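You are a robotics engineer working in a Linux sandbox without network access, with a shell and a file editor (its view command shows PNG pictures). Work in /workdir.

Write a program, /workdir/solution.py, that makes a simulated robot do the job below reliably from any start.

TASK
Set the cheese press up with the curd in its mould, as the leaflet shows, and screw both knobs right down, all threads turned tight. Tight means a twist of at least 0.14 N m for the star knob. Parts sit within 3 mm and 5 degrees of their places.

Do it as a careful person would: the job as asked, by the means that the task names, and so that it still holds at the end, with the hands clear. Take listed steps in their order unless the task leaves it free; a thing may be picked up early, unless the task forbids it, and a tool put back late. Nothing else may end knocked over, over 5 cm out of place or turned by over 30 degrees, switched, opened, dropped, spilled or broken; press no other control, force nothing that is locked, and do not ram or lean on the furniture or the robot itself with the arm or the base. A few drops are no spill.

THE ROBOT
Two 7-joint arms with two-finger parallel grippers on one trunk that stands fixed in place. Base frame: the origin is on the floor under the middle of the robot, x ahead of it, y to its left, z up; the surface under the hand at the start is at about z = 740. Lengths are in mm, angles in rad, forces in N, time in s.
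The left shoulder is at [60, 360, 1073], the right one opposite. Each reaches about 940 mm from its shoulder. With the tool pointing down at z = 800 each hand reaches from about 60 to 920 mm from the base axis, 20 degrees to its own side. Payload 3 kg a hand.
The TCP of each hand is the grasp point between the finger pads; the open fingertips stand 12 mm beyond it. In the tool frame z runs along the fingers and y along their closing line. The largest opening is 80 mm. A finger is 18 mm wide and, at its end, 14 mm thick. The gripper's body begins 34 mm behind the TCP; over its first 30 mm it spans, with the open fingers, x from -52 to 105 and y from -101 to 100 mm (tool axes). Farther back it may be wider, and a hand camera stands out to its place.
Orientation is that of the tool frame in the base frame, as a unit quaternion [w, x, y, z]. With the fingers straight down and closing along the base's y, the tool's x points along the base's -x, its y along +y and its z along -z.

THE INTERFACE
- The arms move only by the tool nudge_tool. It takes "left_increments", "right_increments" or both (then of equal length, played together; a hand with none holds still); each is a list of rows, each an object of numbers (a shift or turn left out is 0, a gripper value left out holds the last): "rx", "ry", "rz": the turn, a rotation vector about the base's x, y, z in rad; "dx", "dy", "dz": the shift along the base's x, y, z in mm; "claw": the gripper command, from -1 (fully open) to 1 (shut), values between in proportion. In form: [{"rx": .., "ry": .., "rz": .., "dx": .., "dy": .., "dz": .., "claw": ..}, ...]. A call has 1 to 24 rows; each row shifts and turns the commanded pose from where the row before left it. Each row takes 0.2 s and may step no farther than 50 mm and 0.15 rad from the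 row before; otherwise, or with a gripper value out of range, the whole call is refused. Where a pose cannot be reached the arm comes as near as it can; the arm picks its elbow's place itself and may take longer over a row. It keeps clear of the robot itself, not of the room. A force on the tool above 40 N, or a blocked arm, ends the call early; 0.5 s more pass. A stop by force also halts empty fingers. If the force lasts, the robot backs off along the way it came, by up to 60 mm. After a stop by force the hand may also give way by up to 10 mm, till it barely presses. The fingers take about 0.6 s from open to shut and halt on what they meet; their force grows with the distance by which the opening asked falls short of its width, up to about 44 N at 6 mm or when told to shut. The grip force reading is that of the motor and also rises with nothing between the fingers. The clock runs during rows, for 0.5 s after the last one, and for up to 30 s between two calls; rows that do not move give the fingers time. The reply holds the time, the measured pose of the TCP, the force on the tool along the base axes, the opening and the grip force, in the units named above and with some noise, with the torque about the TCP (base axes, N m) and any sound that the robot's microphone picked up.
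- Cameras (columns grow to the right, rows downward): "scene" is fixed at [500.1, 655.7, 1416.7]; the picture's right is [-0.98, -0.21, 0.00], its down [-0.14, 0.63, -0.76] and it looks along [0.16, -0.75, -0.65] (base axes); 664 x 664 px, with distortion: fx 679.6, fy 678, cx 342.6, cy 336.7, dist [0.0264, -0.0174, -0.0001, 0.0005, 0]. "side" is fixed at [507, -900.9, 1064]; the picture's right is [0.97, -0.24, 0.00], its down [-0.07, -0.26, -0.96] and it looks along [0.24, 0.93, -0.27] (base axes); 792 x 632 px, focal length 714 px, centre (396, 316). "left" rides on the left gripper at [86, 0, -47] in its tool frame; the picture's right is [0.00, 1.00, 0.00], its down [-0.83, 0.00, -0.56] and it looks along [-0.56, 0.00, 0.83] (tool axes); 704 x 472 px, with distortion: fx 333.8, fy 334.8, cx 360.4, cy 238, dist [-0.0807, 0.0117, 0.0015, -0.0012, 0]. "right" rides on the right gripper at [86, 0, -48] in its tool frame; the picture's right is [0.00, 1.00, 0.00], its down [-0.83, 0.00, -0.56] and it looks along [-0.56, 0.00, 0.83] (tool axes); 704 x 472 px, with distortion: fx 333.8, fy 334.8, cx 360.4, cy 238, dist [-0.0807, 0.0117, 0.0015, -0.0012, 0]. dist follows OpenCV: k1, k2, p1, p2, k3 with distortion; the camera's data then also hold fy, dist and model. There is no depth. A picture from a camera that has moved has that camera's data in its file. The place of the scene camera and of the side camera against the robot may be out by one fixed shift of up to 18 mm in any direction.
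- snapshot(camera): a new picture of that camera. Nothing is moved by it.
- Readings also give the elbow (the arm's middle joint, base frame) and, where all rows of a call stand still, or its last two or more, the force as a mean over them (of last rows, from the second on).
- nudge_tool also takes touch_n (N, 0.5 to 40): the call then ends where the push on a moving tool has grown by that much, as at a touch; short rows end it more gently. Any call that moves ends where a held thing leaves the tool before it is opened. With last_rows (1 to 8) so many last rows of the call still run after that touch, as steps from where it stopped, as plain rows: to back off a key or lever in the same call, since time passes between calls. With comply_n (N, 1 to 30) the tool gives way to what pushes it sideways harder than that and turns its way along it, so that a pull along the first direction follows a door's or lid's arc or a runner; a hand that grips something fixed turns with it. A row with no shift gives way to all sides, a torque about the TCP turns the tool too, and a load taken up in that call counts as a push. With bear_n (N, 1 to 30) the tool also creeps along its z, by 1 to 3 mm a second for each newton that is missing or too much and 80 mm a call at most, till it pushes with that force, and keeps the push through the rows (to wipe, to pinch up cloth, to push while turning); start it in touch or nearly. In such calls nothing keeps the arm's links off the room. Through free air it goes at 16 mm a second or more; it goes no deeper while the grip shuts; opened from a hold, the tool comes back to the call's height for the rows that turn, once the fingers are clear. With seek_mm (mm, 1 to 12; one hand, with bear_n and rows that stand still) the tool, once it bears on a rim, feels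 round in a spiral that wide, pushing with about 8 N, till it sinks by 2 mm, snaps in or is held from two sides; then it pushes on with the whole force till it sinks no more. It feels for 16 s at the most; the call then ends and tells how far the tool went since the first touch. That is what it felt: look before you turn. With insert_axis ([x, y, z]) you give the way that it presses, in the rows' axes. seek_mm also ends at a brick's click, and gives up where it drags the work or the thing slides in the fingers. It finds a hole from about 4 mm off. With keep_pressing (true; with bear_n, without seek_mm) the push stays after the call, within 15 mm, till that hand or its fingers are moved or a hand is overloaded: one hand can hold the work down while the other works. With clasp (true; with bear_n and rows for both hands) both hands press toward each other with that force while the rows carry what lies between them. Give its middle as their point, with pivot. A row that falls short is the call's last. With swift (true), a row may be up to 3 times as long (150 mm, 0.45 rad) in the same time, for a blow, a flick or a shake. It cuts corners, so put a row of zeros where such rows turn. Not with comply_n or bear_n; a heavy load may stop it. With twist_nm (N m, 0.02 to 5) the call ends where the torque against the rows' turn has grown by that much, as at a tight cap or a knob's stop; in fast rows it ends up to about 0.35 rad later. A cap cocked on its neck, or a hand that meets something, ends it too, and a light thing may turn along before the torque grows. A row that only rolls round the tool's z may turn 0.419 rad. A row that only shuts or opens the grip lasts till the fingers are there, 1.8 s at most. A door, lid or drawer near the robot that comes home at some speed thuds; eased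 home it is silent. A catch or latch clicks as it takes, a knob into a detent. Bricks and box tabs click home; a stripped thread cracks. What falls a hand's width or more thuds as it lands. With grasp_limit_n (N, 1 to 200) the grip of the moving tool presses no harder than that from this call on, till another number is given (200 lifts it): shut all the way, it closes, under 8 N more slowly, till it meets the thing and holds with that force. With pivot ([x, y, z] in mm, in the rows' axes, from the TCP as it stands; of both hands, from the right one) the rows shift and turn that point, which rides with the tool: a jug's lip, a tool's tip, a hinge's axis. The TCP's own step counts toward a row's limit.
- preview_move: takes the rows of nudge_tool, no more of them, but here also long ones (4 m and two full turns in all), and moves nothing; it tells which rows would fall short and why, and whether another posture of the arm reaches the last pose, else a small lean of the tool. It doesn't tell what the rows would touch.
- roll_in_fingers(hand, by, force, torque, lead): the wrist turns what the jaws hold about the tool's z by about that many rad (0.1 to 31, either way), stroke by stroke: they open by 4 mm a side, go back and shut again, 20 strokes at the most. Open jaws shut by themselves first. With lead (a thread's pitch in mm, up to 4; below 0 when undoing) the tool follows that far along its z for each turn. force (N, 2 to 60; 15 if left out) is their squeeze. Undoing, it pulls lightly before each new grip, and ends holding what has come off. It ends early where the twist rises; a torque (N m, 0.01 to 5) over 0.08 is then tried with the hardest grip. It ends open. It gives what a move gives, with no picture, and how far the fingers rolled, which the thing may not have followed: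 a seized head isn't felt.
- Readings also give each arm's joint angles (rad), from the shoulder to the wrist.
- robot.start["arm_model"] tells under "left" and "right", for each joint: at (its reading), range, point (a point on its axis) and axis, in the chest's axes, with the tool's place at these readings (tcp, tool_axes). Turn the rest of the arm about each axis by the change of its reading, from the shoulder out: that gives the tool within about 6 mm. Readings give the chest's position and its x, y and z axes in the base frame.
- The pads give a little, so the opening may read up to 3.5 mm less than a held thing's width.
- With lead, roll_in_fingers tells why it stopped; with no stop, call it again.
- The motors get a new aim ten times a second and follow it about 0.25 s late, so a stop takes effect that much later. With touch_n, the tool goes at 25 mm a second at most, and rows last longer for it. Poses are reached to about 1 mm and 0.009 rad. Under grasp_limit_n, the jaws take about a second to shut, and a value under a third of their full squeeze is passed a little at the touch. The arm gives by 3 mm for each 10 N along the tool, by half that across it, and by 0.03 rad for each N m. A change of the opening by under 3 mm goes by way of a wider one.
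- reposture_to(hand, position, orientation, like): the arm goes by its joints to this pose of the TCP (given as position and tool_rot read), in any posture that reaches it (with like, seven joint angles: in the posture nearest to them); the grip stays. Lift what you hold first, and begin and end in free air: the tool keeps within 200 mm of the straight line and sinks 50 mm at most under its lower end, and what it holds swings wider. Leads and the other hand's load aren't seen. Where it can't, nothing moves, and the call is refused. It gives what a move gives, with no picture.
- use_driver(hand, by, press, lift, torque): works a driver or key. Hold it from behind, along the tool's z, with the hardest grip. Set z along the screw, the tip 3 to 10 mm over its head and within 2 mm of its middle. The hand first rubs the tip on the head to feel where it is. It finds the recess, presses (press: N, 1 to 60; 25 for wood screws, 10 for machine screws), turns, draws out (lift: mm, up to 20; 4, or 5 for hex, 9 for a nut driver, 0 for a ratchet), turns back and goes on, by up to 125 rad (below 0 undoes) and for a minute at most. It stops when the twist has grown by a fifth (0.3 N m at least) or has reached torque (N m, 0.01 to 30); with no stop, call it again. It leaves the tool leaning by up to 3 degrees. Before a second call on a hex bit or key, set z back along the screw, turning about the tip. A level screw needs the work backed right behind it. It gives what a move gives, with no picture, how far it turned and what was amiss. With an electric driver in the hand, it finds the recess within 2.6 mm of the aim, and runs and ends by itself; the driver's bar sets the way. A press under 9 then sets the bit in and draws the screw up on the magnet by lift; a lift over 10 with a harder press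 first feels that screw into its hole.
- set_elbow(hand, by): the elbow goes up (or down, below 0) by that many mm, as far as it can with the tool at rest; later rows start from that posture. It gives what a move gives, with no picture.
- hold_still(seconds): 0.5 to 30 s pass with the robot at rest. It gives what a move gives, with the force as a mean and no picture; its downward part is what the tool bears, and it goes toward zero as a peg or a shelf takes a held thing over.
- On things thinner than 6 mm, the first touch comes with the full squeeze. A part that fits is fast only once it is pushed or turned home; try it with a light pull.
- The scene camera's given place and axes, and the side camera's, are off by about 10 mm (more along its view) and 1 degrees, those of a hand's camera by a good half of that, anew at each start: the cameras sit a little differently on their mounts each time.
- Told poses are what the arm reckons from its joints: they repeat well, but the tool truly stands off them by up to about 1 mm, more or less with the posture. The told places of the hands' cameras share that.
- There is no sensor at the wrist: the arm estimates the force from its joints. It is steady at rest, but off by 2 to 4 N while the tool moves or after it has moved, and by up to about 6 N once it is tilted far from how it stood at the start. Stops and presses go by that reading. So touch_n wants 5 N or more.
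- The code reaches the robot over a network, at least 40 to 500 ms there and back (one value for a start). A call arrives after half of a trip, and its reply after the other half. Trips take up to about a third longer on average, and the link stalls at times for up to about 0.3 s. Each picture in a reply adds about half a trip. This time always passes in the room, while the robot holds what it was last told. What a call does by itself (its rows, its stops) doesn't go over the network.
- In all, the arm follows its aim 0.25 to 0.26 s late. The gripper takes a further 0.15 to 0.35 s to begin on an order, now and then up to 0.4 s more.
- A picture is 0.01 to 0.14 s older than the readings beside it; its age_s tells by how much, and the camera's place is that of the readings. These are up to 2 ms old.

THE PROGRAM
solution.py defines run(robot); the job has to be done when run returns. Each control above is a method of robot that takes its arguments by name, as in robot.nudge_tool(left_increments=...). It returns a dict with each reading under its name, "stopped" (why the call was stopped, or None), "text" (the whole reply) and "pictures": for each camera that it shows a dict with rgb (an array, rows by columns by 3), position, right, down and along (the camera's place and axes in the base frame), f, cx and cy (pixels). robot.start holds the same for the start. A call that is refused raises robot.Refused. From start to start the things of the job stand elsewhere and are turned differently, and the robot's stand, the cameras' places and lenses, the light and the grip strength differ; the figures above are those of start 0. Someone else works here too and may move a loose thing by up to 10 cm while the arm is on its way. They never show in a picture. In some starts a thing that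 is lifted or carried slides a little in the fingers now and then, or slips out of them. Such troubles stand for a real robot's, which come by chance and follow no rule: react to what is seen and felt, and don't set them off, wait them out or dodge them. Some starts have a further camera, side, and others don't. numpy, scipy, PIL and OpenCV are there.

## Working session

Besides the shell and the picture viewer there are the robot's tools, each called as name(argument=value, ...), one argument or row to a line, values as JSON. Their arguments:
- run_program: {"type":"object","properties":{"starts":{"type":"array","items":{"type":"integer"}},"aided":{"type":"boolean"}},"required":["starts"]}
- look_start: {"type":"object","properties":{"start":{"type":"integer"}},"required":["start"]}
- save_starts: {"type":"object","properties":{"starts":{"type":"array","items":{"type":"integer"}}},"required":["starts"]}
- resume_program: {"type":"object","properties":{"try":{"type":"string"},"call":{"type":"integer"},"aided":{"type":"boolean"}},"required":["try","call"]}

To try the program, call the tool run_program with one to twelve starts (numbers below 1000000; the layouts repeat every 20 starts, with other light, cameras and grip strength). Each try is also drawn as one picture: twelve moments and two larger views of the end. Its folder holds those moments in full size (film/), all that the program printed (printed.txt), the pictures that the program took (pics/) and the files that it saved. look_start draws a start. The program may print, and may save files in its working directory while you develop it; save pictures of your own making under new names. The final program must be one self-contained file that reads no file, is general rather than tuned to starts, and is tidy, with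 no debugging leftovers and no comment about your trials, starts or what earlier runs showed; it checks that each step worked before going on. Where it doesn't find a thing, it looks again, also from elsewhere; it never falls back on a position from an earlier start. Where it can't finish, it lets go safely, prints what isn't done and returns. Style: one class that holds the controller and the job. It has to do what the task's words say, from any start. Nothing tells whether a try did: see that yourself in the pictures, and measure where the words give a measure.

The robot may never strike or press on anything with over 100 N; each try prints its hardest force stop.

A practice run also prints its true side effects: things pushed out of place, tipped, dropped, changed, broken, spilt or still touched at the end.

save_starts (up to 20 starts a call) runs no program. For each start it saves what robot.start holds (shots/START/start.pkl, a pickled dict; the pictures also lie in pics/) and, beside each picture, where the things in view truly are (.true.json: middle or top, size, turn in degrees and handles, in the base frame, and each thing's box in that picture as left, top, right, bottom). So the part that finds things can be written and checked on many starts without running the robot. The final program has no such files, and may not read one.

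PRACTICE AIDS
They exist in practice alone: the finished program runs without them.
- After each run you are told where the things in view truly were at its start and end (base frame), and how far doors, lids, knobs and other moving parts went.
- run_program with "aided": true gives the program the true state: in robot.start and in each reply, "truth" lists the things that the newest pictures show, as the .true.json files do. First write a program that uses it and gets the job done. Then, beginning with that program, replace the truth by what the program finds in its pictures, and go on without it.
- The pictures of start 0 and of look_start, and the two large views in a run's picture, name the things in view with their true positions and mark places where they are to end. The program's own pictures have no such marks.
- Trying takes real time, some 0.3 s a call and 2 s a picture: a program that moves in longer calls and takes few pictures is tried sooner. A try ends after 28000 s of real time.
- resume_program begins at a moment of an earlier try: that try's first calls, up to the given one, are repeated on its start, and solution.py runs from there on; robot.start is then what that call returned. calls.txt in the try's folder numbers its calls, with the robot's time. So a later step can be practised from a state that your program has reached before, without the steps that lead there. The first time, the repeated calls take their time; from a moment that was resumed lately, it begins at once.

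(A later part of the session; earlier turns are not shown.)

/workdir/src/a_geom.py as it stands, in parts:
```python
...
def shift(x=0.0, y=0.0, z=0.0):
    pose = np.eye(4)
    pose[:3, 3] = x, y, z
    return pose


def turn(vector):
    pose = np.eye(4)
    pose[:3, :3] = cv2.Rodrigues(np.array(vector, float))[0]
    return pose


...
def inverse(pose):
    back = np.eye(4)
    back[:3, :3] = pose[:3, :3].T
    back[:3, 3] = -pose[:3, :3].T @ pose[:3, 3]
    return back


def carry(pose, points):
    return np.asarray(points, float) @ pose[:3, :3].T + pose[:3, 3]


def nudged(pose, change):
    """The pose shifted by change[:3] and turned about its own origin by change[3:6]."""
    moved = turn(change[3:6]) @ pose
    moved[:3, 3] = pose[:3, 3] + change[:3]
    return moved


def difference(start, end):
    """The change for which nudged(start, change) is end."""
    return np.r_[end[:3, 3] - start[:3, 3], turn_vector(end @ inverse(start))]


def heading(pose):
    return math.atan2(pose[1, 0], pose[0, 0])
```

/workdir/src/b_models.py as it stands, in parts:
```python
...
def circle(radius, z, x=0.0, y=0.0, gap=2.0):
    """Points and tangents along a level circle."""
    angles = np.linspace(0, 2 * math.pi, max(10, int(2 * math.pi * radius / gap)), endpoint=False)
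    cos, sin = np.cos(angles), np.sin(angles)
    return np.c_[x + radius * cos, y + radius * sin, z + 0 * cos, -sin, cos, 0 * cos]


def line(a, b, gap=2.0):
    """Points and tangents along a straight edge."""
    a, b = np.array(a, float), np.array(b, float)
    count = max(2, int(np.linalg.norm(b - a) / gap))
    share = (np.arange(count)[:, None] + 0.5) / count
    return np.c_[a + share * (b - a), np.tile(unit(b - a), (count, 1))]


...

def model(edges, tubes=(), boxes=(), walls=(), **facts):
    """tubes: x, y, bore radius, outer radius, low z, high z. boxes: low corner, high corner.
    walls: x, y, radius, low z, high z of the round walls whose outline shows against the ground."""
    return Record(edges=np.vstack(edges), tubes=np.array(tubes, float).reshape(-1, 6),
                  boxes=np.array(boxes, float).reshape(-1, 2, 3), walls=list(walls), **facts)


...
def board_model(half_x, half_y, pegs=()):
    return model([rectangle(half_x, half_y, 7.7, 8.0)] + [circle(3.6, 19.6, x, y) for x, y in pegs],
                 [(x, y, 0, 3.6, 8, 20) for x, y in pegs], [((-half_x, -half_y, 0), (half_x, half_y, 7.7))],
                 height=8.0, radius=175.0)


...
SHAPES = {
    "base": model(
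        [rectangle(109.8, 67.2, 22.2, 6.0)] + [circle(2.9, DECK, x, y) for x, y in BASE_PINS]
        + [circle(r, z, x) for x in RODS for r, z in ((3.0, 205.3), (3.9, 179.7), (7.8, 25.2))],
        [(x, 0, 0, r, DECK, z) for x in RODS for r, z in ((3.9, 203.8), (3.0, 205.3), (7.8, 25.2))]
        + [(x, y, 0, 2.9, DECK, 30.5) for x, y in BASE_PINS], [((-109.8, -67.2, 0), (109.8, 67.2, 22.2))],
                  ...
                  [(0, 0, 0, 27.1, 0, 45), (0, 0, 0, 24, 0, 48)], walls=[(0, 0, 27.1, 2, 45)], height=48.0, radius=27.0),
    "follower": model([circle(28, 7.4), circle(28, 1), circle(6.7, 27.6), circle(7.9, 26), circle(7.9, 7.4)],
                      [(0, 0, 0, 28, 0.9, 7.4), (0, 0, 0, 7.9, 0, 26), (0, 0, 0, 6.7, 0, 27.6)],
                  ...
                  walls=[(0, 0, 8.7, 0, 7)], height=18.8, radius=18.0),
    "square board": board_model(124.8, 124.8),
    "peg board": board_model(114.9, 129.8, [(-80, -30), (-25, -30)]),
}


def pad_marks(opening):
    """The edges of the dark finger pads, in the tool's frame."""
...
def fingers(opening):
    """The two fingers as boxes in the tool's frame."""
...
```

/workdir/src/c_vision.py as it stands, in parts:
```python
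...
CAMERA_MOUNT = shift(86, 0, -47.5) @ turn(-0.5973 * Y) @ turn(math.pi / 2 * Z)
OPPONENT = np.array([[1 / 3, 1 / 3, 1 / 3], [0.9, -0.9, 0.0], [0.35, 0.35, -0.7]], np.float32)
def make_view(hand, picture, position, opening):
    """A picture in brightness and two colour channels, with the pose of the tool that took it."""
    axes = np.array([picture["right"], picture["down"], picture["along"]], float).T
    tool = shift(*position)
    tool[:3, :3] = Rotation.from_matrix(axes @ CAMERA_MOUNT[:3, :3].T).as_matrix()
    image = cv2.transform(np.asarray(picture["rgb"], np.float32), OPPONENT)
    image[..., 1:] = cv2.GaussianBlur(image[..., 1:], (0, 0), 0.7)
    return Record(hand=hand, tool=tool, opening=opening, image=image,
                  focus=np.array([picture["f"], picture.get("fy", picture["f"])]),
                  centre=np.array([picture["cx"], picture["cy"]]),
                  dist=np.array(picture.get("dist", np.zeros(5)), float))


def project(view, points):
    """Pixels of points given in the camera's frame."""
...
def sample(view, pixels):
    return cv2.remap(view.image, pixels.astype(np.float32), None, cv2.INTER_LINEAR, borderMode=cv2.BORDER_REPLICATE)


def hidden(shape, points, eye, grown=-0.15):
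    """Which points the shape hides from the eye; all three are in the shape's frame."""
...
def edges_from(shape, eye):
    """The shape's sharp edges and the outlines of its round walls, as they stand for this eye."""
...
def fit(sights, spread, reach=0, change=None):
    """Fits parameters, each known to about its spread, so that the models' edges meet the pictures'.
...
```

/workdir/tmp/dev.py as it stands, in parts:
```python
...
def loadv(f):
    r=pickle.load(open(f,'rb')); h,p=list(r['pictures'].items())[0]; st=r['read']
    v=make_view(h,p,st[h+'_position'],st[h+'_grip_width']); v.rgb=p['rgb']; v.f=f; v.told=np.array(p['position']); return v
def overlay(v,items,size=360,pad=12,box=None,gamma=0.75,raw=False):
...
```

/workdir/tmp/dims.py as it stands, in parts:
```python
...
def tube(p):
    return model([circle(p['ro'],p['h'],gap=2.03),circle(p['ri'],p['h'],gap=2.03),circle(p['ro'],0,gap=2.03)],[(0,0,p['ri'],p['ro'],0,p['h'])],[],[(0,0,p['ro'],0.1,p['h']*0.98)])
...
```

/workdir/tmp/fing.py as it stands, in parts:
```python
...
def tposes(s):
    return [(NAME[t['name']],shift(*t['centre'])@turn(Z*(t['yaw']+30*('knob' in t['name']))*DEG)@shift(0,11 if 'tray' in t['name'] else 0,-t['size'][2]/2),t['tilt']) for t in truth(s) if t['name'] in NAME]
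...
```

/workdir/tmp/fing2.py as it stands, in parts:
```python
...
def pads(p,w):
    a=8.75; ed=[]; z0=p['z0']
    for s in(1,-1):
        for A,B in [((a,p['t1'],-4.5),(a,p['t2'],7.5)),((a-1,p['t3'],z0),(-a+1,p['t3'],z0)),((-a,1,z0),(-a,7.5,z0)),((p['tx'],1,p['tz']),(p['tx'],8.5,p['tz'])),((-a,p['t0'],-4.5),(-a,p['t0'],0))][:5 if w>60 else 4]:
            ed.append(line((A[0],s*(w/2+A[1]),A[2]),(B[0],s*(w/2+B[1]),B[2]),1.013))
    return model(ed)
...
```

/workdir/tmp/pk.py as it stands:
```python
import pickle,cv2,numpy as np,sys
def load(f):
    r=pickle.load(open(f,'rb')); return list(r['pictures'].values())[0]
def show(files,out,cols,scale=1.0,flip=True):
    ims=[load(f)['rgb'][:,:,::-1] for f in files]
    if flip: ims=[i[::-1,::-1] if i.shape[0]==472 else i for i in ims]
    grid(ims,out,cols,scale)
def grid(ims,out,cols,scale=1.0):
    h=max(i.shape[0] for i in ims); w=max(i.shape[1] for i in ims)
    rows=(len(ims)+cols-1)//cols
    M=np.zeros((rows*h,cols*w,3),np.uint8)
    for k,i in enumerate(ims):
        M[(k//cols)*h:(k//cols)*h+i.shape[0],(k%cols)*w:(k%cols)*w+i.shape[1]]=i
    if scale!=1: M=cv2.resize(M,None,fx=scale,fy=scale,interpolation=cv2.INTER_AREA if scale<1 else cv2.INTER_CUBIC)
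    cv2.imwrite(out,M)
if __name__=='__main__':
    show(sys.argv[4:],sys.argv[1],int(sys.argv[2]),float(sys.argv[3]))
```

View /workdir/tmp/m1.png

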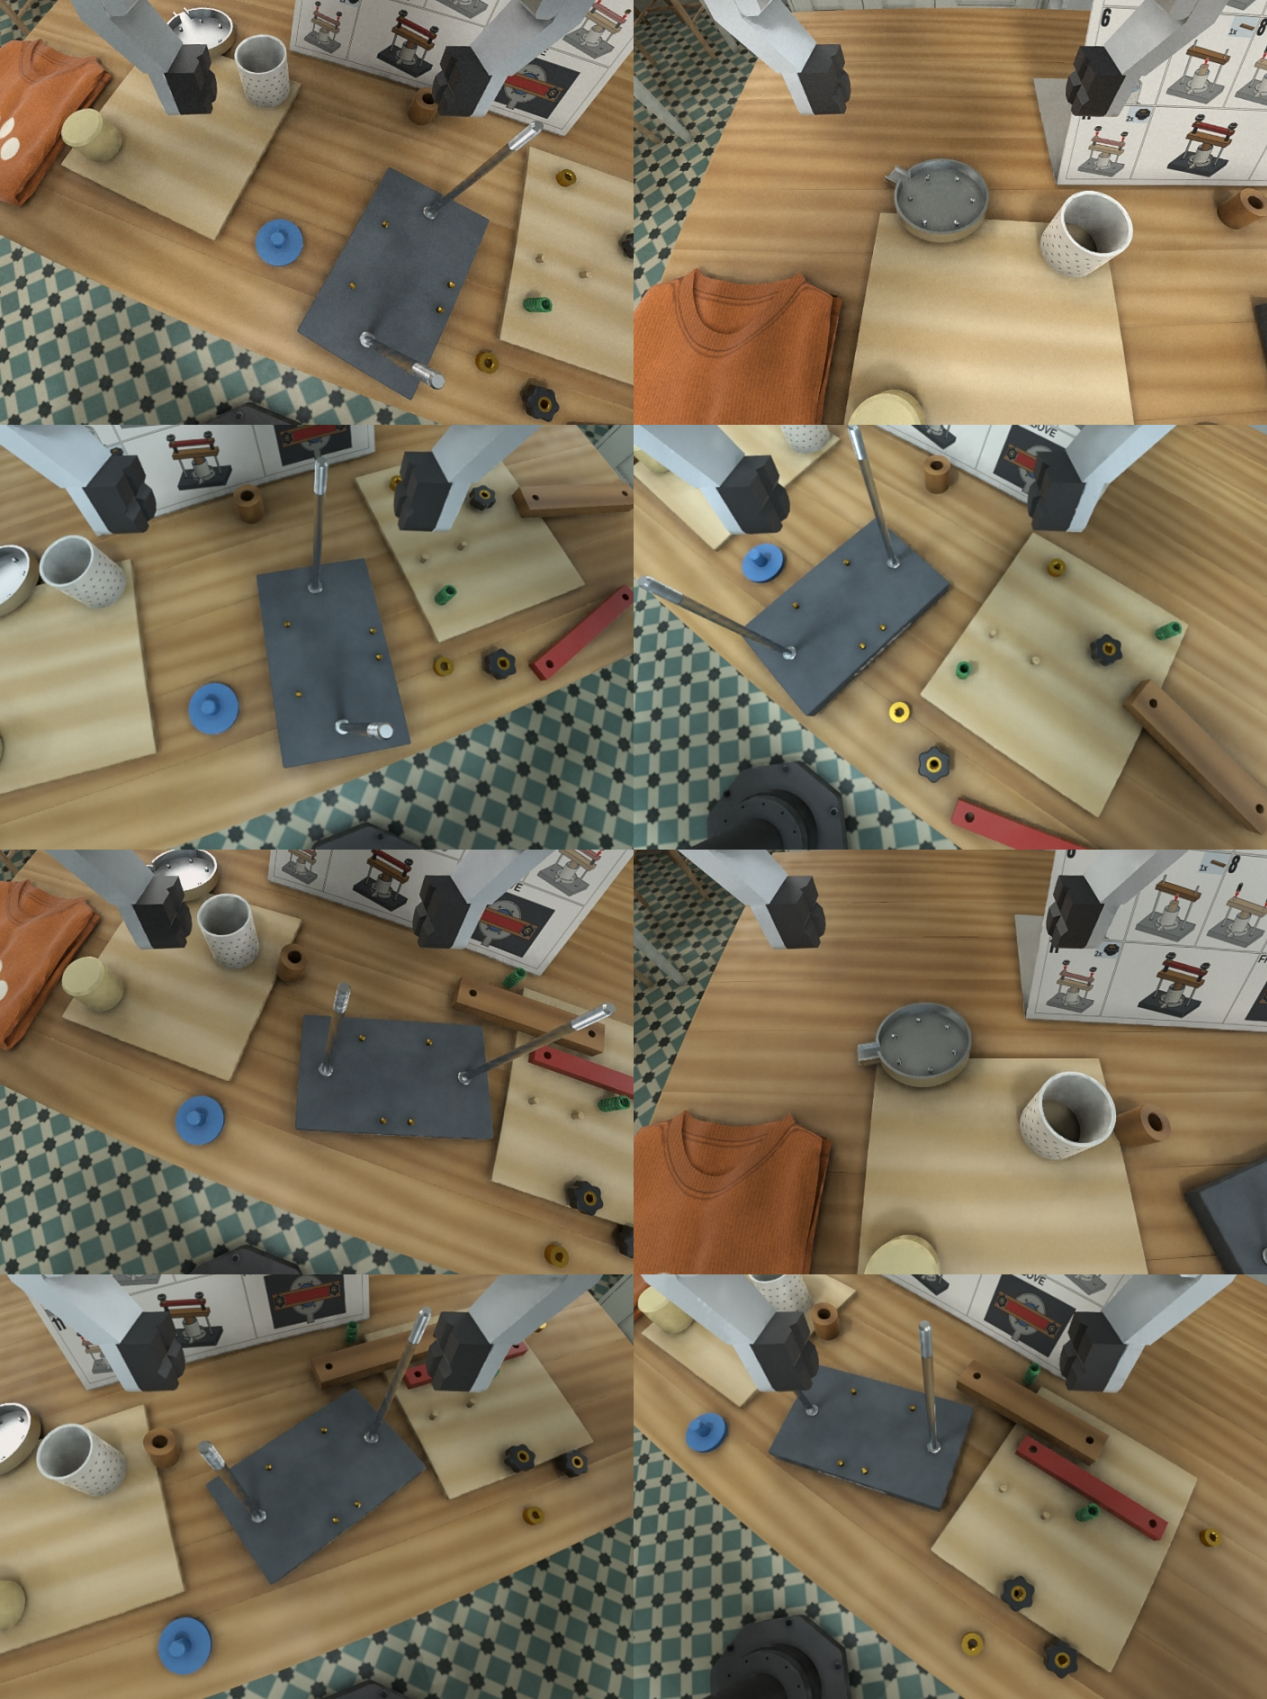

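```bash
cd /workdir && python3 - <<'EOF'
p='/workdir/src/b_models.py'; s=open(p).read()
s=s.replace('''def model(edges, tubes=(), boxes=(), walls=(), **facts):
    """tubes: x, y, bore radius, outer radius, low z, high z. boxes: low corner, high corner.
    walls: x, y, radius, low z, high z of the round walls whose outline shows against the ground."""
    return Record(edges=np.vstack(edges), tubes=np.array(tubes, float).reshape(-1, 6),
                  boxes=np.array(boxes, float).reshape(-1, 2, 3), walls=list(walls), **facts)
''','''def steps(low, high, gap):
    return np.linspace(low, high, max(2, math.ceil(abs(high - low) / gap) + 1))


def box_skin(low, high, gap):
    """Points all over the faces of a box."""
    spans = [steps(a, b, gap) for a, b in zip(low, high)]
    faces = [np.meshgrid(*[span[[0, -1]] if k == axis else span for k, span in enumerate(spans)]) for axis in range(3)]
    return np.vstack([np.stack(face, -1).reshape(-1, 3) for face in faces])


def tube_skin(x, y, bore, outer, low, high, gap):
    """Points all over the ends and the outer wall of a tube."""
    rings = [(r, z) for r in steps(bore, outer, gap) for z in (low, high)] + [(outer, z) for z in steps(low, high, gap)]
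    return np.vstack([circle(r, z, x, y, gap)[:, :3] for r, z in rings])


def model(edges, tubes=(), boxes=(), walls=(), **facts):
    """tubes: x, y, bore radius, outer radius, low z, high z. boxes: low corner, high corner.
    walls: x, y, radius, low z, high z of the round walls whose outline shows against the ground."""
    skin = [tube_skin(*tube, 1.5) for tube in tubes] + [box_skin(*box, 1.8) for box in boxes]
    return Record(edges=np.vstack(edges), tubes=np.array(tubes, float).reshape(-1, 6), walls=list(walls),
                  boxes=np.array(boxes, float).reshape(-1, 2, 3), skin=np.vstack(skin or [np.zeros((0, 3))]), **facts)
''')
s=s.replace('''    "peg board": board_model(114.9, 129.8, [(-80, -30), (-25, -30)]),
''','''    "peg board": board_model(114.9, 129.8, [(-80, -30), (-25, -30)]),
    "leaflet": model([line((0, -218, 0), (0, 218, 0), 8.0)] + [line((0, y, 0), (200, y, 0), 8.0) for y in (-218, 218)],
                     boxes=[((0, -218, -3), (320, 218, 0))], height=0.0, radius=220.0),
''')
open(p,'w').write(s)
p='/workdir/src/c_vision.py'; s=open(p).read()
s=s.replace('''    return Record(hand=hand, tool=tool, opening=opening, image=image,
''','''    return Record(hand=hand, tool=tool, opening=opening, image=image, camera=tool @ CAMERA_MOUNT,
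''')
open(p,'w').write(s)
EOF
cat > src/d_detect.py <<'EOF'


# ---------------------------------------------------------------- finding things on the table

TABLE, BOARD = 740.0, 7.7
AREA = (520.0, 1040.0, -700.0, 660.0)
CELL = 1.6

# Against the bare table: log brightness, log red over green, log green over blue; then how far brightness strays.
COLOURS = {
    "base": (-0.29, -0.29, -0.40, 0.35), "tray": (0.15, -0.25, -0.34, 0.7), "mould": (0.45, -0.21, -0.33, 0.4),
    "curd": (0.41, -0.17, -0.11, 0.25), "follower": (0.07, -0.63, -0.68, 0.4), "pusher": (-0.03, 0.05, 0.01, 0.3),
    "oak bar": (-0.2, 0.06, 0.04, 0.3), "spring": (-0.25, -0.63, 0.0, 0.5), "red bar": (-0.35, 0.62, -0.27, 0.4),
    "collar": (-0.2, 0.01, 0.62, 0.6), "knob": (-0.65, -0.26, -0.38, 0.45), "square board": (0.19, -0.11, -0.12, 0.25),
    "peg board": (0.19, -0.11, -0.12, 0.25), "leaflet": (0.35, -0.21, -0.33, 0.4), "table": (0.0, 0.0, 0.0, 0.35),
}


def rest(tip, level, turns, span=math.pi):
    """A way to lie: tipped by that turn, with its clearest outline at that height, tried at so many headings."""
    return Record(tip=turn(tip), level=level, headings=(np.arange(turns) - turns // 2) * span / turns)


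RESTS = {
    "base": [rest(0 * X, 22, 60)], "tray": [rest(0 * X, 16, 24, 2 * math.pi)], "mould": [rest(0 * X, 64, 1)],
    "curd": [rest(0 * X, 46, 1)], "follower": [rest(0 * X, 7, 1)], "pusher": [rest(0 * X, 35, 1)],
    "oak bar": [rest(0 * X, 18, 60)], "spring": [rest(0 * X, 28, 1)], "red bar": [rest(0 * X, 12, 60)],
    "collar": [rest(0 * X, 9, 1)], "knob": [rest(0 * X, 18, 4, math.pi / 3)],
    "square board": [rest(0 * X, 8, 45, math.pi / 2)], "peg board": [rest(0 * X, 8, 180, 2 * math.pi)],
    "leaflet": [rest(-57 * DEG * Y, 2, 21, 0.5)],
}


def log_colour(image):
    logs = np.log(np.maximum(cv2.transform(image, np.linalg.inv(OPPONENT)), 0) + 6)
    return cv2.transform(logs, np.array([[1 / 3, 1 / 3, 1 / 3], [1, -1, 0], [0, 1, -1]]))


def likeness(colour, kind):
    """From 0 to 1, how much these colours, taken against the table's, are those of the kind."""
    *mean, stray = COLOURS[kind]
    spread = 0.055 + 0.16 * math.hypot(*mean[1:])
    return np.exp(-0.5 * (((colour - np.float32(mean)) / np.float32([stray, spread, spread])) ** 2).sum(-1))


def fingers_in(view):
    """The fingers and their pose in the camera's frame."""
    return fingers(view.opening), inverse(view.camera) @ view.tool


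def beside_fingers(view):
    """A mask of the pixels that the fingers leave free."""
    mask = np.ones(view.image.shape[:2], np.uint8)
    shape, pose = fingers_in(view)
    for low, high in shape.boxes:
        corners = project(view, carry(pose, list(itertools.product(*zip(low - 1.5, high + 1.5)))))
        cv2.fillConvexPoly(mask, cv2.convexHull(corners.astype(np.int32)), 0)
    return mask


def from_above(view, height, area):
    """The picture redrawn on a level plane, with the weight that each cell of it deserves."""
    x, y = np.meshgrid(*[np.arange(low + 1.5 * CELL, high, 4 * CELL) for low, high in (area[:2], area[2:])])
    points = carry(inverse(view.camera), np.stack([x, y, height + 0 * x], -1))
    weight = (points[..., 2] > 0.5 * np.abs(points[..., :2]).max(-1)) * (300 / np.linalg.norm(points, axis=-1)) ** 4
    pixels, weight = (cv2.resize(a.astype(np.float32), None, fx=4, fy=4) for a in (project(view, points), weight))
    free = cv2.remap(beside_fingers(view), pixels, None, cv2.INTER_NEAREST)
    return sample(view, pixels), np.minimum(weight, 2) * cv2.erode(free, np.ones((3, 3), np.uint8))


def table_colour(views):
    """The colour of the bare table in these pictures: the middle one of their wood colours."""
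    colours = np.vstack([log_colour(image)[weight > 0.2] for image, weight in
                         (from_above(view, TABLE, AREA) for view in views)])
    return np.median(colours[(colours[:, 1] > 0.12) & (colours[:, 2] > 0.15)], 0)


def plan_view(views, height, area):
    """What the views agree on in a level plane: the direction of its edges, and each view's colours."""
    edges, total, colours = 0.0, 0.02, []
    for view in views:
        image, weight = from_above(view, height, area)
        dx, dy = (cv2.Sobel(image, cv2.CV_32F, k, 1 - k) / (8 * (image[..., :1] + 30)) for k in (1, 0))
        xx, yy, xy = (dx * dx).sum(-1), (dy * dy).sum(-1), (dx * dy).sum(-1)
        edges = edges + np.stack([xx - yy, 2 * xy]) * weight / (xx + yy + 0.03 ** 2)
        total = total + weight
        colours.append((log_colour(image) - view.table, weight))
    return Record(edges=edges / total, total=total, colours=colours)


def coloured(plan, kind):
    return sum(likeness(colour, kind) * weight for colour, weight in plan.colours) / plan.total


def lying(shape, way, angle):
    """The pose of a shape that lies that way with that heading, its lowest point at height 0."""
    pose = turn(angle * Z) @ way.tip
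    return shift(0, 0, -carry(pose, shape.skin[::7])[:, 2].min()) @ pose


def stencil(points, values, half):
    grid = np.zeros((2 * half + 1, 2 * half + 1), np.float32)
    cells = np.clip(np.rint(points[:, :2] / CELL).astype(int) + half, 0, 2 * half)
    np.add.at(grid, (cells[:, 1], cells[:, 0]), values / len(points))
    return grid


def guesses(kind, way, plan, ground, area, count):
    """The poses at which the outline and the colour of a shape that lies that way best meet the plan view."""
    shape, colour = SHAPES[kind], coloured(plan, kind)
    pose = lying(shape, way, 0.0)
    eye = carry(inverse(pose), 1e4 * Z)
    edges = edges_from(shape, eye)
    edges = edges[~hidden(shape, edges[:, :3], eye)]
    points, tangents, face = carry(pose, edges[:, :3]), edges[:, 3:] @ pose[:3, :3].T, carry(pose, shape.skin[::3])
    near = (np.abs(points[:, 2] - way.level) < 7) & (np.abs(tangents[:, 2]) < 0.9)
    points, tangents, face = points[near], tangents[near], face[np.abs(face[:, 2] - way.level - 19) < 21]
    half = int(np.linalg.norm(np.vstack([points, face])[:, :2], axis=1).max() / CELL) + 2
    scores = []
    for angle in way.headings:
        turned = carry(turn(angle * Z), points)
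        double = 2 * (np.arctan2(tangents[:, 0], -tangents[:, 1]) + angle)
        outline = sum(cv2.filter2D(channel, -1, stencil(turned, values, half), borderType=cv2.BORDER_CONSTANT)
                      for channel, values in zip(plan.edges, (np.cos(double), np.sin(double))))
        filling = cv2.filter2D(colour, -1, stencil(carry(turn(angle * Z), face), 1.0, half),
                               borderType=cv2.BORDER_CONSTANT)
        scores.append(np.maximum(outline, 0) * filling)
    best, found = np.max(scores, 0), []
    for _ in range(count):
        row, column = np.unravel_index(best.argmax(), best.shape)
        angle = way.headings[np.argmax([score[row, column] for score in scores])]
        place = shift(area[0] + CELL * column, area[2] + CELL * row, ground)
        found.append((float(best[row, column]), place @ lying(shape, way, angle)))
        cv2.circle(best, (int(column), int(row)), int(min(shape.radius, 25) / CELL) + 2, 0, -1)
    return found
EOF
cat > tmp/det1.py <<'EOF'
from fing import *
import time,sys
def survey(s):
    d=f'runs/004_start{s}' if s<4 else f'runs/007_start{s}'
    V=[loadv(f'{d}/{h}{k}.pkl') for h in('left','right') for k in range(4)]
    for h in('left','right'):
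        W=[v for v in V if v.hand==h]
        S=[Record(view=v,shape=pad_marks(v.opening),pose=lambda x:inverse(nudged(CAMERA_MOUNT,x)),blockers=[],depends=range(6)) for v in W]
        x,q=fit(S,[4,4,4,.006,.006,.006],34); M=nudged(CAMERA_MOUNT,x)
        for v in W: v.camera=v.tool@M
        c=table_colour(W)
        for v in W: v.table=c
    return V
STARTS=[0,1,2,3,24,25,26,27,28,29,30,31]
if __name__=='__main__':
  for s in [int(a) for a in sys.argv[1:]] or STARTS:
    t0=time.time(); V=survey(s); P={}; TP=tposes(s); out=[]
    for kind in RESTS:
        G=[]
        for way in RESTS[kind]:
            for g in ((0,) if kind in('base','leaflet') or 'board' in kind else (0,BOARD)):
                h=4*round((g+way.level)/4)
                if h not in P: P[h]=plan_view(V,TABLE+h,AREA)
                G+=guesses(kind,way,P[h],TABLE+g,AREA,4)
        G.sort(key=lambda e:-e[0]); T=[T for n,T,t in TP if n==kind]
        d=lambda g,t: np.linalg.norm(g[1][:2,3]-t[:2,3])
        good=[max([g[0] for g in G if d(g,t)<9] or [0]) for t in T]; bad=max([g[0] for g in G if all(d(g,t)>15 for t in T)] or [0])
        out.append(f"{kind[:4]} {'/'.join('%.0f'%(100*g) for g in good)}:{100*bad:.0f}"+(f" {G[0][1][:2,3].round()} {heading(G[0][1]):.2f}" if kind=='leaflet' else ''))
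    print(s,'%.0fs'%(time.time()-t0),' '.join(out))
EOF
python3 tmp/det1.py
```

```text
Traceback (most recent call last):
  File "/workdir/tmp/det1.py", line 24, in <module>
    G+=guesses(kind,way,P[h],TABLE+g,AREA,4)
       ~~~~~~~^^^^^^^^^^^^^^^^^^^^^^^^^^^^^^
  File "/workdir/src/d_detect.py", line 125, in guesses
    filling = cv2.filter2D(colour, -1, stencil(carry(turn(angle * Z), face), 1.0, half),
                                       ~~~~~~~^^^^^^^^^^^^^^^^^^^^^^^^^^^^^^^^^^^^^^^^^
  File "/workdir/src/d_detect.py", line 104, in stencil
    np.add.at(grid, (cells[:, 1], cells[:, 0]), values / len(points))
                                                ~~~~~~~^~~~~~~~~~~~~
ZeroDivisionError: float division by zero
```

```bash
cd /workdir && python3 - <<'EOF'
import sys; sys.path.insert(0,'tmp')
from dev import *
for k in RESTS:
    w=RESTS[k][0]; p=lying(SHAPES[k],w,0); f=carry(p,SHAPES[k].skin[::3]); print(k,len(SHAPES[k].skin),p[2,3],f[:,2].max(),(np.abs(f[:,2]-w.level-19)<21).sum())
EOF
```

```text
base 32724 0.0 205.3 4367
tray 15132 0.0 17.1 498
mould 6664 0.0 64.0 218
curd 10795 0.0 48.0 803
follower 4697 0.0 27.6 858
pusher 5282 0.0 35.0 351
oak bar 8228 0.0 17.7 969
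spring 764 -2.0 26.0 0
red bar 5208 0.0 11.7 704
collar 1324 0.0 9.0 168
knob 3648 0.0 18.4 382
square board 42560 0.0 7.7 6533
peg board 41418 0.0 20.0 6428
leaflet 89890 1.6339171050450814 270.0084988475808 4446
```

```bash
cd /workdir && python3 - <<'EOF'
p='/workdir/src/d_detect.py'; s=open(p).read()
a=s.index('def rest('); b=s.index('def log_colour')
s=s[:a]+'''def rest(level, turns=1, span=math.pi, tip=0.0, lift=0.0):
    """A way to lie: with its clearest outline at that level, tried at so many headings, tipped about y and lifted."""
    return Record(level=level, pose=shift(0, 0, lift) @ turn(tip * Y),
                  headings=(np.arange(turns) - turns // 2) * span / turns)


RESTS = {
    "base": [rest(22, 60)], "tray": [rest(16, 24, 2 * math.pi)], "mould": [rest(64)], "curd": [rest(46)],
    "follower": [rest(7)], "pusher": [rest(35)], "oak bar": [rest(18, 60)], "spring": [rest(28)],
    "red bar": [rest(12, 60)], "collar": [rest(9)], "knob": [rest(18, 4, math.pi / 3)],
    "square board": [rest(8, 45, math.pi / 2)], "peg board": [rest(8, 180, 2 * math.pi)],
    "leaflet": [rest(2, 21, 0.5, -57 * DEG, 2)],
}


'''+s[b:]
a=s.index('def lying('); b=s.index('def stencil')
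s=s[:a]+s[b:]
s=s.replace("pose = lying(shape, way, 0.0)","pose = way.pose").replace("place @ lying(shape, way, angle)","place @ turn(angle * Z) @ pose")
open(p,'w').write(s)
EOF
python3 tmp/det1.py
```

```text
0 21s base 45:20 tray 61:18 moul 63:17 curd 48:10 foll 62:2 push 40:15 oak  40:25 spri 30/36:7 red  67:32 coll 30/36:2 knob 41/40:20 squa 39:24 peg  52:28 leaf :55 [920. -63.] 0.00
1 21s base 42:17 tray 67:18 moul 70:17 curd 49:10 foll 69:2 push 60:16 oak  50:22 spri 41/36:2 red  64:30 coll 26/33:3 knob 41/40:18 squa 41:21 peg  42:31 leaf :61 [918. -22.] -0.02
2 22s base 48:22 tray 55:18 moul 70:15 curd 46:9 foll 62:5 push 57:14 oak  43:25 spri 34/39:6 red  67:31 coll 36/35:3 knob 42/44:16 squa 37:28 peg  :63 leaf :65 [918. -10.] 0.00
3 21s base 41:18 tray 33:17 moul 68:16 curd 57:10 foll 69:2 push 27:12 oak  30:19 spri 35/33:0 red  63:30 coll 37/34:3 knob 42/38:16 squa :43 peg  54:30 leaf :62 [922. -66.] 0.05
24 21s base 0:11 tray 0:16 moul 42:13 curd 41:10 foll 32:5 push 0:14 oak  28:17 spri 19/13:11 red  0:9 coll 0/7:2 knob 17/31:17 squa 30:21 peg  0:23 leaf :38 [918. -23.] 0.00
25 22s base 40:19 tray 39:18 moul 28:15 curd 25:13 foll 43:5 push 25:17 oak  45:20 spri 35/28:6 red  62:30 coll 30/40:3 knob 36/35:16 squa 24:20 peg  39:30 leaf :47 [ 922. -156.] 0.02
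26 21s base 46:23 tray 59:20 moul 35:18 curd 50:10 foll 70:2 push 36:31 oak  39:23 spri 30/34:9 red  55:30 coll 36/36:3 knob 44/47:19 squa 35:28 peg  47:25 leaf :49 [920. -90.] 0.00
27 21s base 24:11 tray 0:37 moul 48:15 curd 0:11 foll 0:2 push 0:12 oak  40:19 spri 10/36:0 red  63:31 coll 29/26:2 knob 25/35:13 squa 0:19 peg  41:23 leaf :31 [941.  70.] 0.00
28 21s base 37:18 tray 46:19 moul 63:16 curd 47:11 foll 55:6 push 43:13 oak  34:19 spri 8/22:5 red  41:23 coll 19/16:2 knob 28/24:12 squa 41:24 peg  26:29 leaf :44 [909.  39.] -0.02
29 21s base 48:20 tray 28:17 moul 65:15 curd 42:11 foll 65:2 push 20:17 oak  55:24 spri 28/38:7 red  68:32 coll 35/35:2 knob 40/32:16 squa 42:27 peg  49:29 leaf :57 [922. -22.] -0.05
30 21s base 45:20 tray 29:18 moul 68:16 curd 57:11 foll 67:2 push 36:14 oak  17:15 spri 35/31:0 red  55:27 coll 30/37:3 knob 43/40:17 squa 41:28 peg  61:32 leaf :57 [923.   9.] 0.00
31 22s base 41:18 tray 31:21 moul 66:20 curd 45:11 foll 58:2 push 45:20 oak  46:24 spri 34/40:8 red  68:32 coll 34/28:3 knob 44/44:19 squa 41:32 peg  :65 leaf :57 [923. -84.] 0.00
```

```bash
cd /workdir && cat > tmp/z.py <<'EOF'
from det1 import *
ims=[]
for s in STARTS:
    d=f'runs/004_start{s}' if s<4 else f'runs/007_start{s}'
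    for h in('left','right'):
        W=[loadv(f'{d}/{h}{k}.pkl') for k in range(4)]
        S=[Record(view=v,shape=pad_marks(v.opening),pose=lambda x:inverse(nudged(CAMERA_MOUNT,x)),blockers=[],depends=range(6)) for v in W]
        x,q=fit(S,[4,4,4,.006,.006,.006],34); print(s,h,(x*[1,1,1,1e3,1e3,1e3]).round(1),round(q,2))
        if s in(24,27,28):
            v=W[2]; C=inverse(nudged(CAMERA_MOUNT,x))
            for sd in(1,-1):
                c=project(v,carry(inverse(CAMERA_MOUNT),[0,sd*46,0])); ims.append(overlay(v,[(pad_marks(80),C,[])],300,box=(c[0],c[1],170),gamma=.6))
grid(ims,'tmp/m1.png',4)
EOF
python3 tmp/z.py
```

```text
0 left [ 1.1 -0.3  2.8 -2.8 -2.9 -9.2] 0.96
0 right [ 1.4  2.4  0.8 -4.2 -6.7  3. ] 0.96
1 left [-4.7  1.5 -6.7  7.8  5.4 -2. ] 0.96
1 right [ 6.  -2.8  3.4 -7.  -3.3 10.3] 0.95
2 left [-8.2 -2.5 -0.1  4.  -3.   6. ] 0.93
2 right [-1.2 -3.2  0.1 -4.9  2.6 11.5] 0.96
3 left [ 0.2  1.1  2.2  3.5 -2.6 -6.8] 0.94
3 right [ 6.2  2.2 -4.9 -7.4 -3.8  5.7] 0.96
24 left [ 1.1  4.7 -3.7 15.7 -6.4  4.7] 0.56
24 right [ 4.9 -3.3  2.  -2.7  0.5 -4. ] 0.31
25 left [ 1.   0.5 -5.5 -1.2  3.8  3.1] 0.29
25 right [ 5.3  2.6  2.5  1.7 -7.6  1.7] 0.95
26 left [ 6.9 -5.3 -2.9  7.  -7.5  1. ] 0.93
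26 right [ 0.   2.3  2.6 -8.4 -2.3 -7.9] 0.96
27 left [-3.1  2.  -6.2 -2.6 -2.5  2.6] 0.18
27 right [ 1.  -4.8 -1.2  1.6 10.2 16.4] 0.95
28 left [ 5.1 -2.2  2.7 -0.1 -3.1  3.1] 0.97
28 right [ 3.5  6.7 -2.2  0.8 -9.3 19.9] 0.42
29 left [ 6.3 -2.1 -2.6  3.1  8.9  1.1] 0.96
29 right [-5.2 -0.8  0.8  3.7 -4.5  1.3] 0.95
30 left [  5.1   4.    2.  -12.2   2.8  -4. ] 0.94
30 right [ 1.1  2.5 -0.8 -3.4  9.8  1.6] 0.93
31 left [  0.5   0.1   3.9   1.1 -10.1   8.3] 0.95
31 right [-3.8 -0.5  3.6 -5.  -4.8  1.5] 0.95
```

View /workdir/tmp/m1.png

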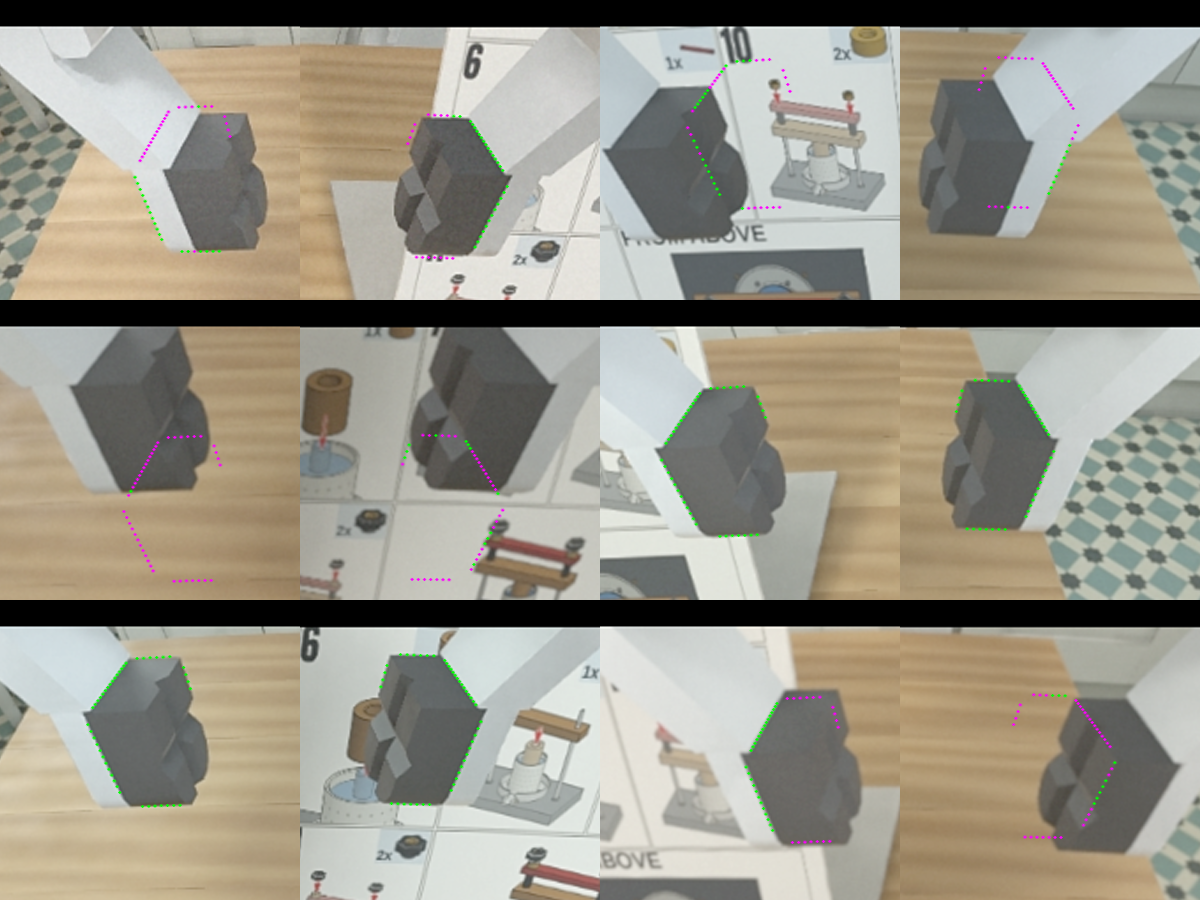

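```bash
cd /workdir && cat >> src/c_vision.py <<'EOF'


def fit_widely(sights, spread, tries, enough, reach=12):
    """Fits from several starting points, until one gives a good enough share. Gives the best."""
    seeds = np.random.default_rng(1).uniform(-1.8, 1.8, (tries, len(spread))) * spread
    best = None
    for seed in seeds * np.minimum(1, np.arange(tries) / 4)[:, None]:
        found = fit(sights, spread, reach, seed)
        if best is None or found[1] > best[1] + 0.02:
            best = found
        if best[1] >= enough:
            break
    return best


def pad_sight(view, mount, first=0):
    """The finger pads in a view; six parameters from the first on move the camera on its mount."""
    return Record(view=view, shape=pad_marks(view.opening), blockers=[], depends=range(first, first + 6),
                  pose=lambda change: inverse(nudged(mount, change[first:first + 6])))


def mount_from_pads(views):
    """How a camera sits on its hand, by where it sees the finger pads."""
    sights, spread = [pad_sight(view, CAMERA_MOUNT) for view in views], np.array([5, 5, 5, 0.007, 0.007, 0.007])
    change, _ = fit_widely(sights[::2], spread, 120, 0.85, 16)
    return nudged(CAMERA_MOUNT, fit(sights, spread, 0, change)[0])
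EOF
python3 - <<'EOF'
p='/workdir/tmp/det1.py'; s=open(p).read()
a=s.index("        S=[Record"); b=s.index("        for v in W: v.camera")
s=s[:a]+"        M=mount_from_pads(W)\n"+s[b:]
open(p,'w').write(s)
EOF
cat > tmp/z.py <<'EOF'
from det1 import *
for s in STARTS:
    d=f'runs/004_start{s}' if s<4 else f'runs/007_start{s}'
    o=''
    for h in('left','right'):
        W=[loadv(f'{d}/{h}{k}.pkl') for k in range(4)]; t=time.time()
        M=mount_from_pads(W); q=fit([pad_sight(v,M) for v in W],[1e-3]*6)[1]
        o+=f" {(difference(CAMERA_MOUNT,M)*[1,1,1,1e3,1e3,1e3]).round(1)} {q:.2f} {time.time()-t:.1f}s"
    print(s,o)
EOF
python3 tmp/z.py
```

```text
0  [ 1.1 -0.3  2.8 -2.9 -3.  -9.4] 0.96 0.0s [ 1.4  2.4  0.9 -4.2 -7.1  3.1] 0.96 0.0s
1  [-4.7  1.5 -6.7  7.8  5.9 -1.9] 0.96 0.1s [ 6.  -2.8  3.4 -6.8 -3.5 10.6] 0.95 0.1s
2  [-8.2 -2.5 -0.   4.2 -3.1  6.2] 0.93 0.0s [-1.2 -3.2  0.1 -4.7  2.7 11.8] 0.96 0.0s
3  [ 0.2  1.1  2.2  3.4 -2.7 -7. ] 0.94 0.0s [ 6.2  2.2 -4.9 -7.3 -4.   5.8] 0.96 0.0s
24  [ 5.   5.  -6.8 -0.2 -3.1 -8.4] 0.98 0.0s [ -2.4 -11.1   1.1   2.9   4.8   5. ] 0.94 0.1s
25  [-1.5  0.2 10.6 -1.9 -2.7  1.7] 0.95 1.0s [ 5.3  2.6  2.5  1.8 -7.9  1.9] 0.95 0.0s
26  [ 7.  -5.3 -2.8  7.1 -7.9  1. ] 0.93 0.0s [ 0.   2.3  2.7 -8.5 -2.5 -8.3] 0.96 0.0s
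27  [-1.8  1.5  8.6 -2.1  7.8  0.1] 0.94 1.0s [ 1.  -4.7 -1.3  1.9 10.7 16.9] 0.96 0.1s
28  [ 5.1 -2.1  2.8 -0.  -3.3  3.2] 0.97 0.1s [-4.7  8.3  0.1  3.4  8.9 -6.3] 0.95 0.2s
29  [ 6.3 -2.1 -2.7  3.1  9.3  1.2] 0.96 0.0s [-5.2 -0.9  0.9  3.6 -4.7  1.1] 0.95 0.0s
30  [  5.1   4.    2.  -12.4   2.8  -4.3] 0.94 0.1s [ 1.1  2.5 -0.9 -3.5 10.1  1.5] 0.93 0.0s
31  [  0.6   0.1   3.9   1.3 -10.5   8.6] 0.95 0.0s [-3.8 -0.5  3.7 -5.  -5.   1.5] 0.95 0.0s
```

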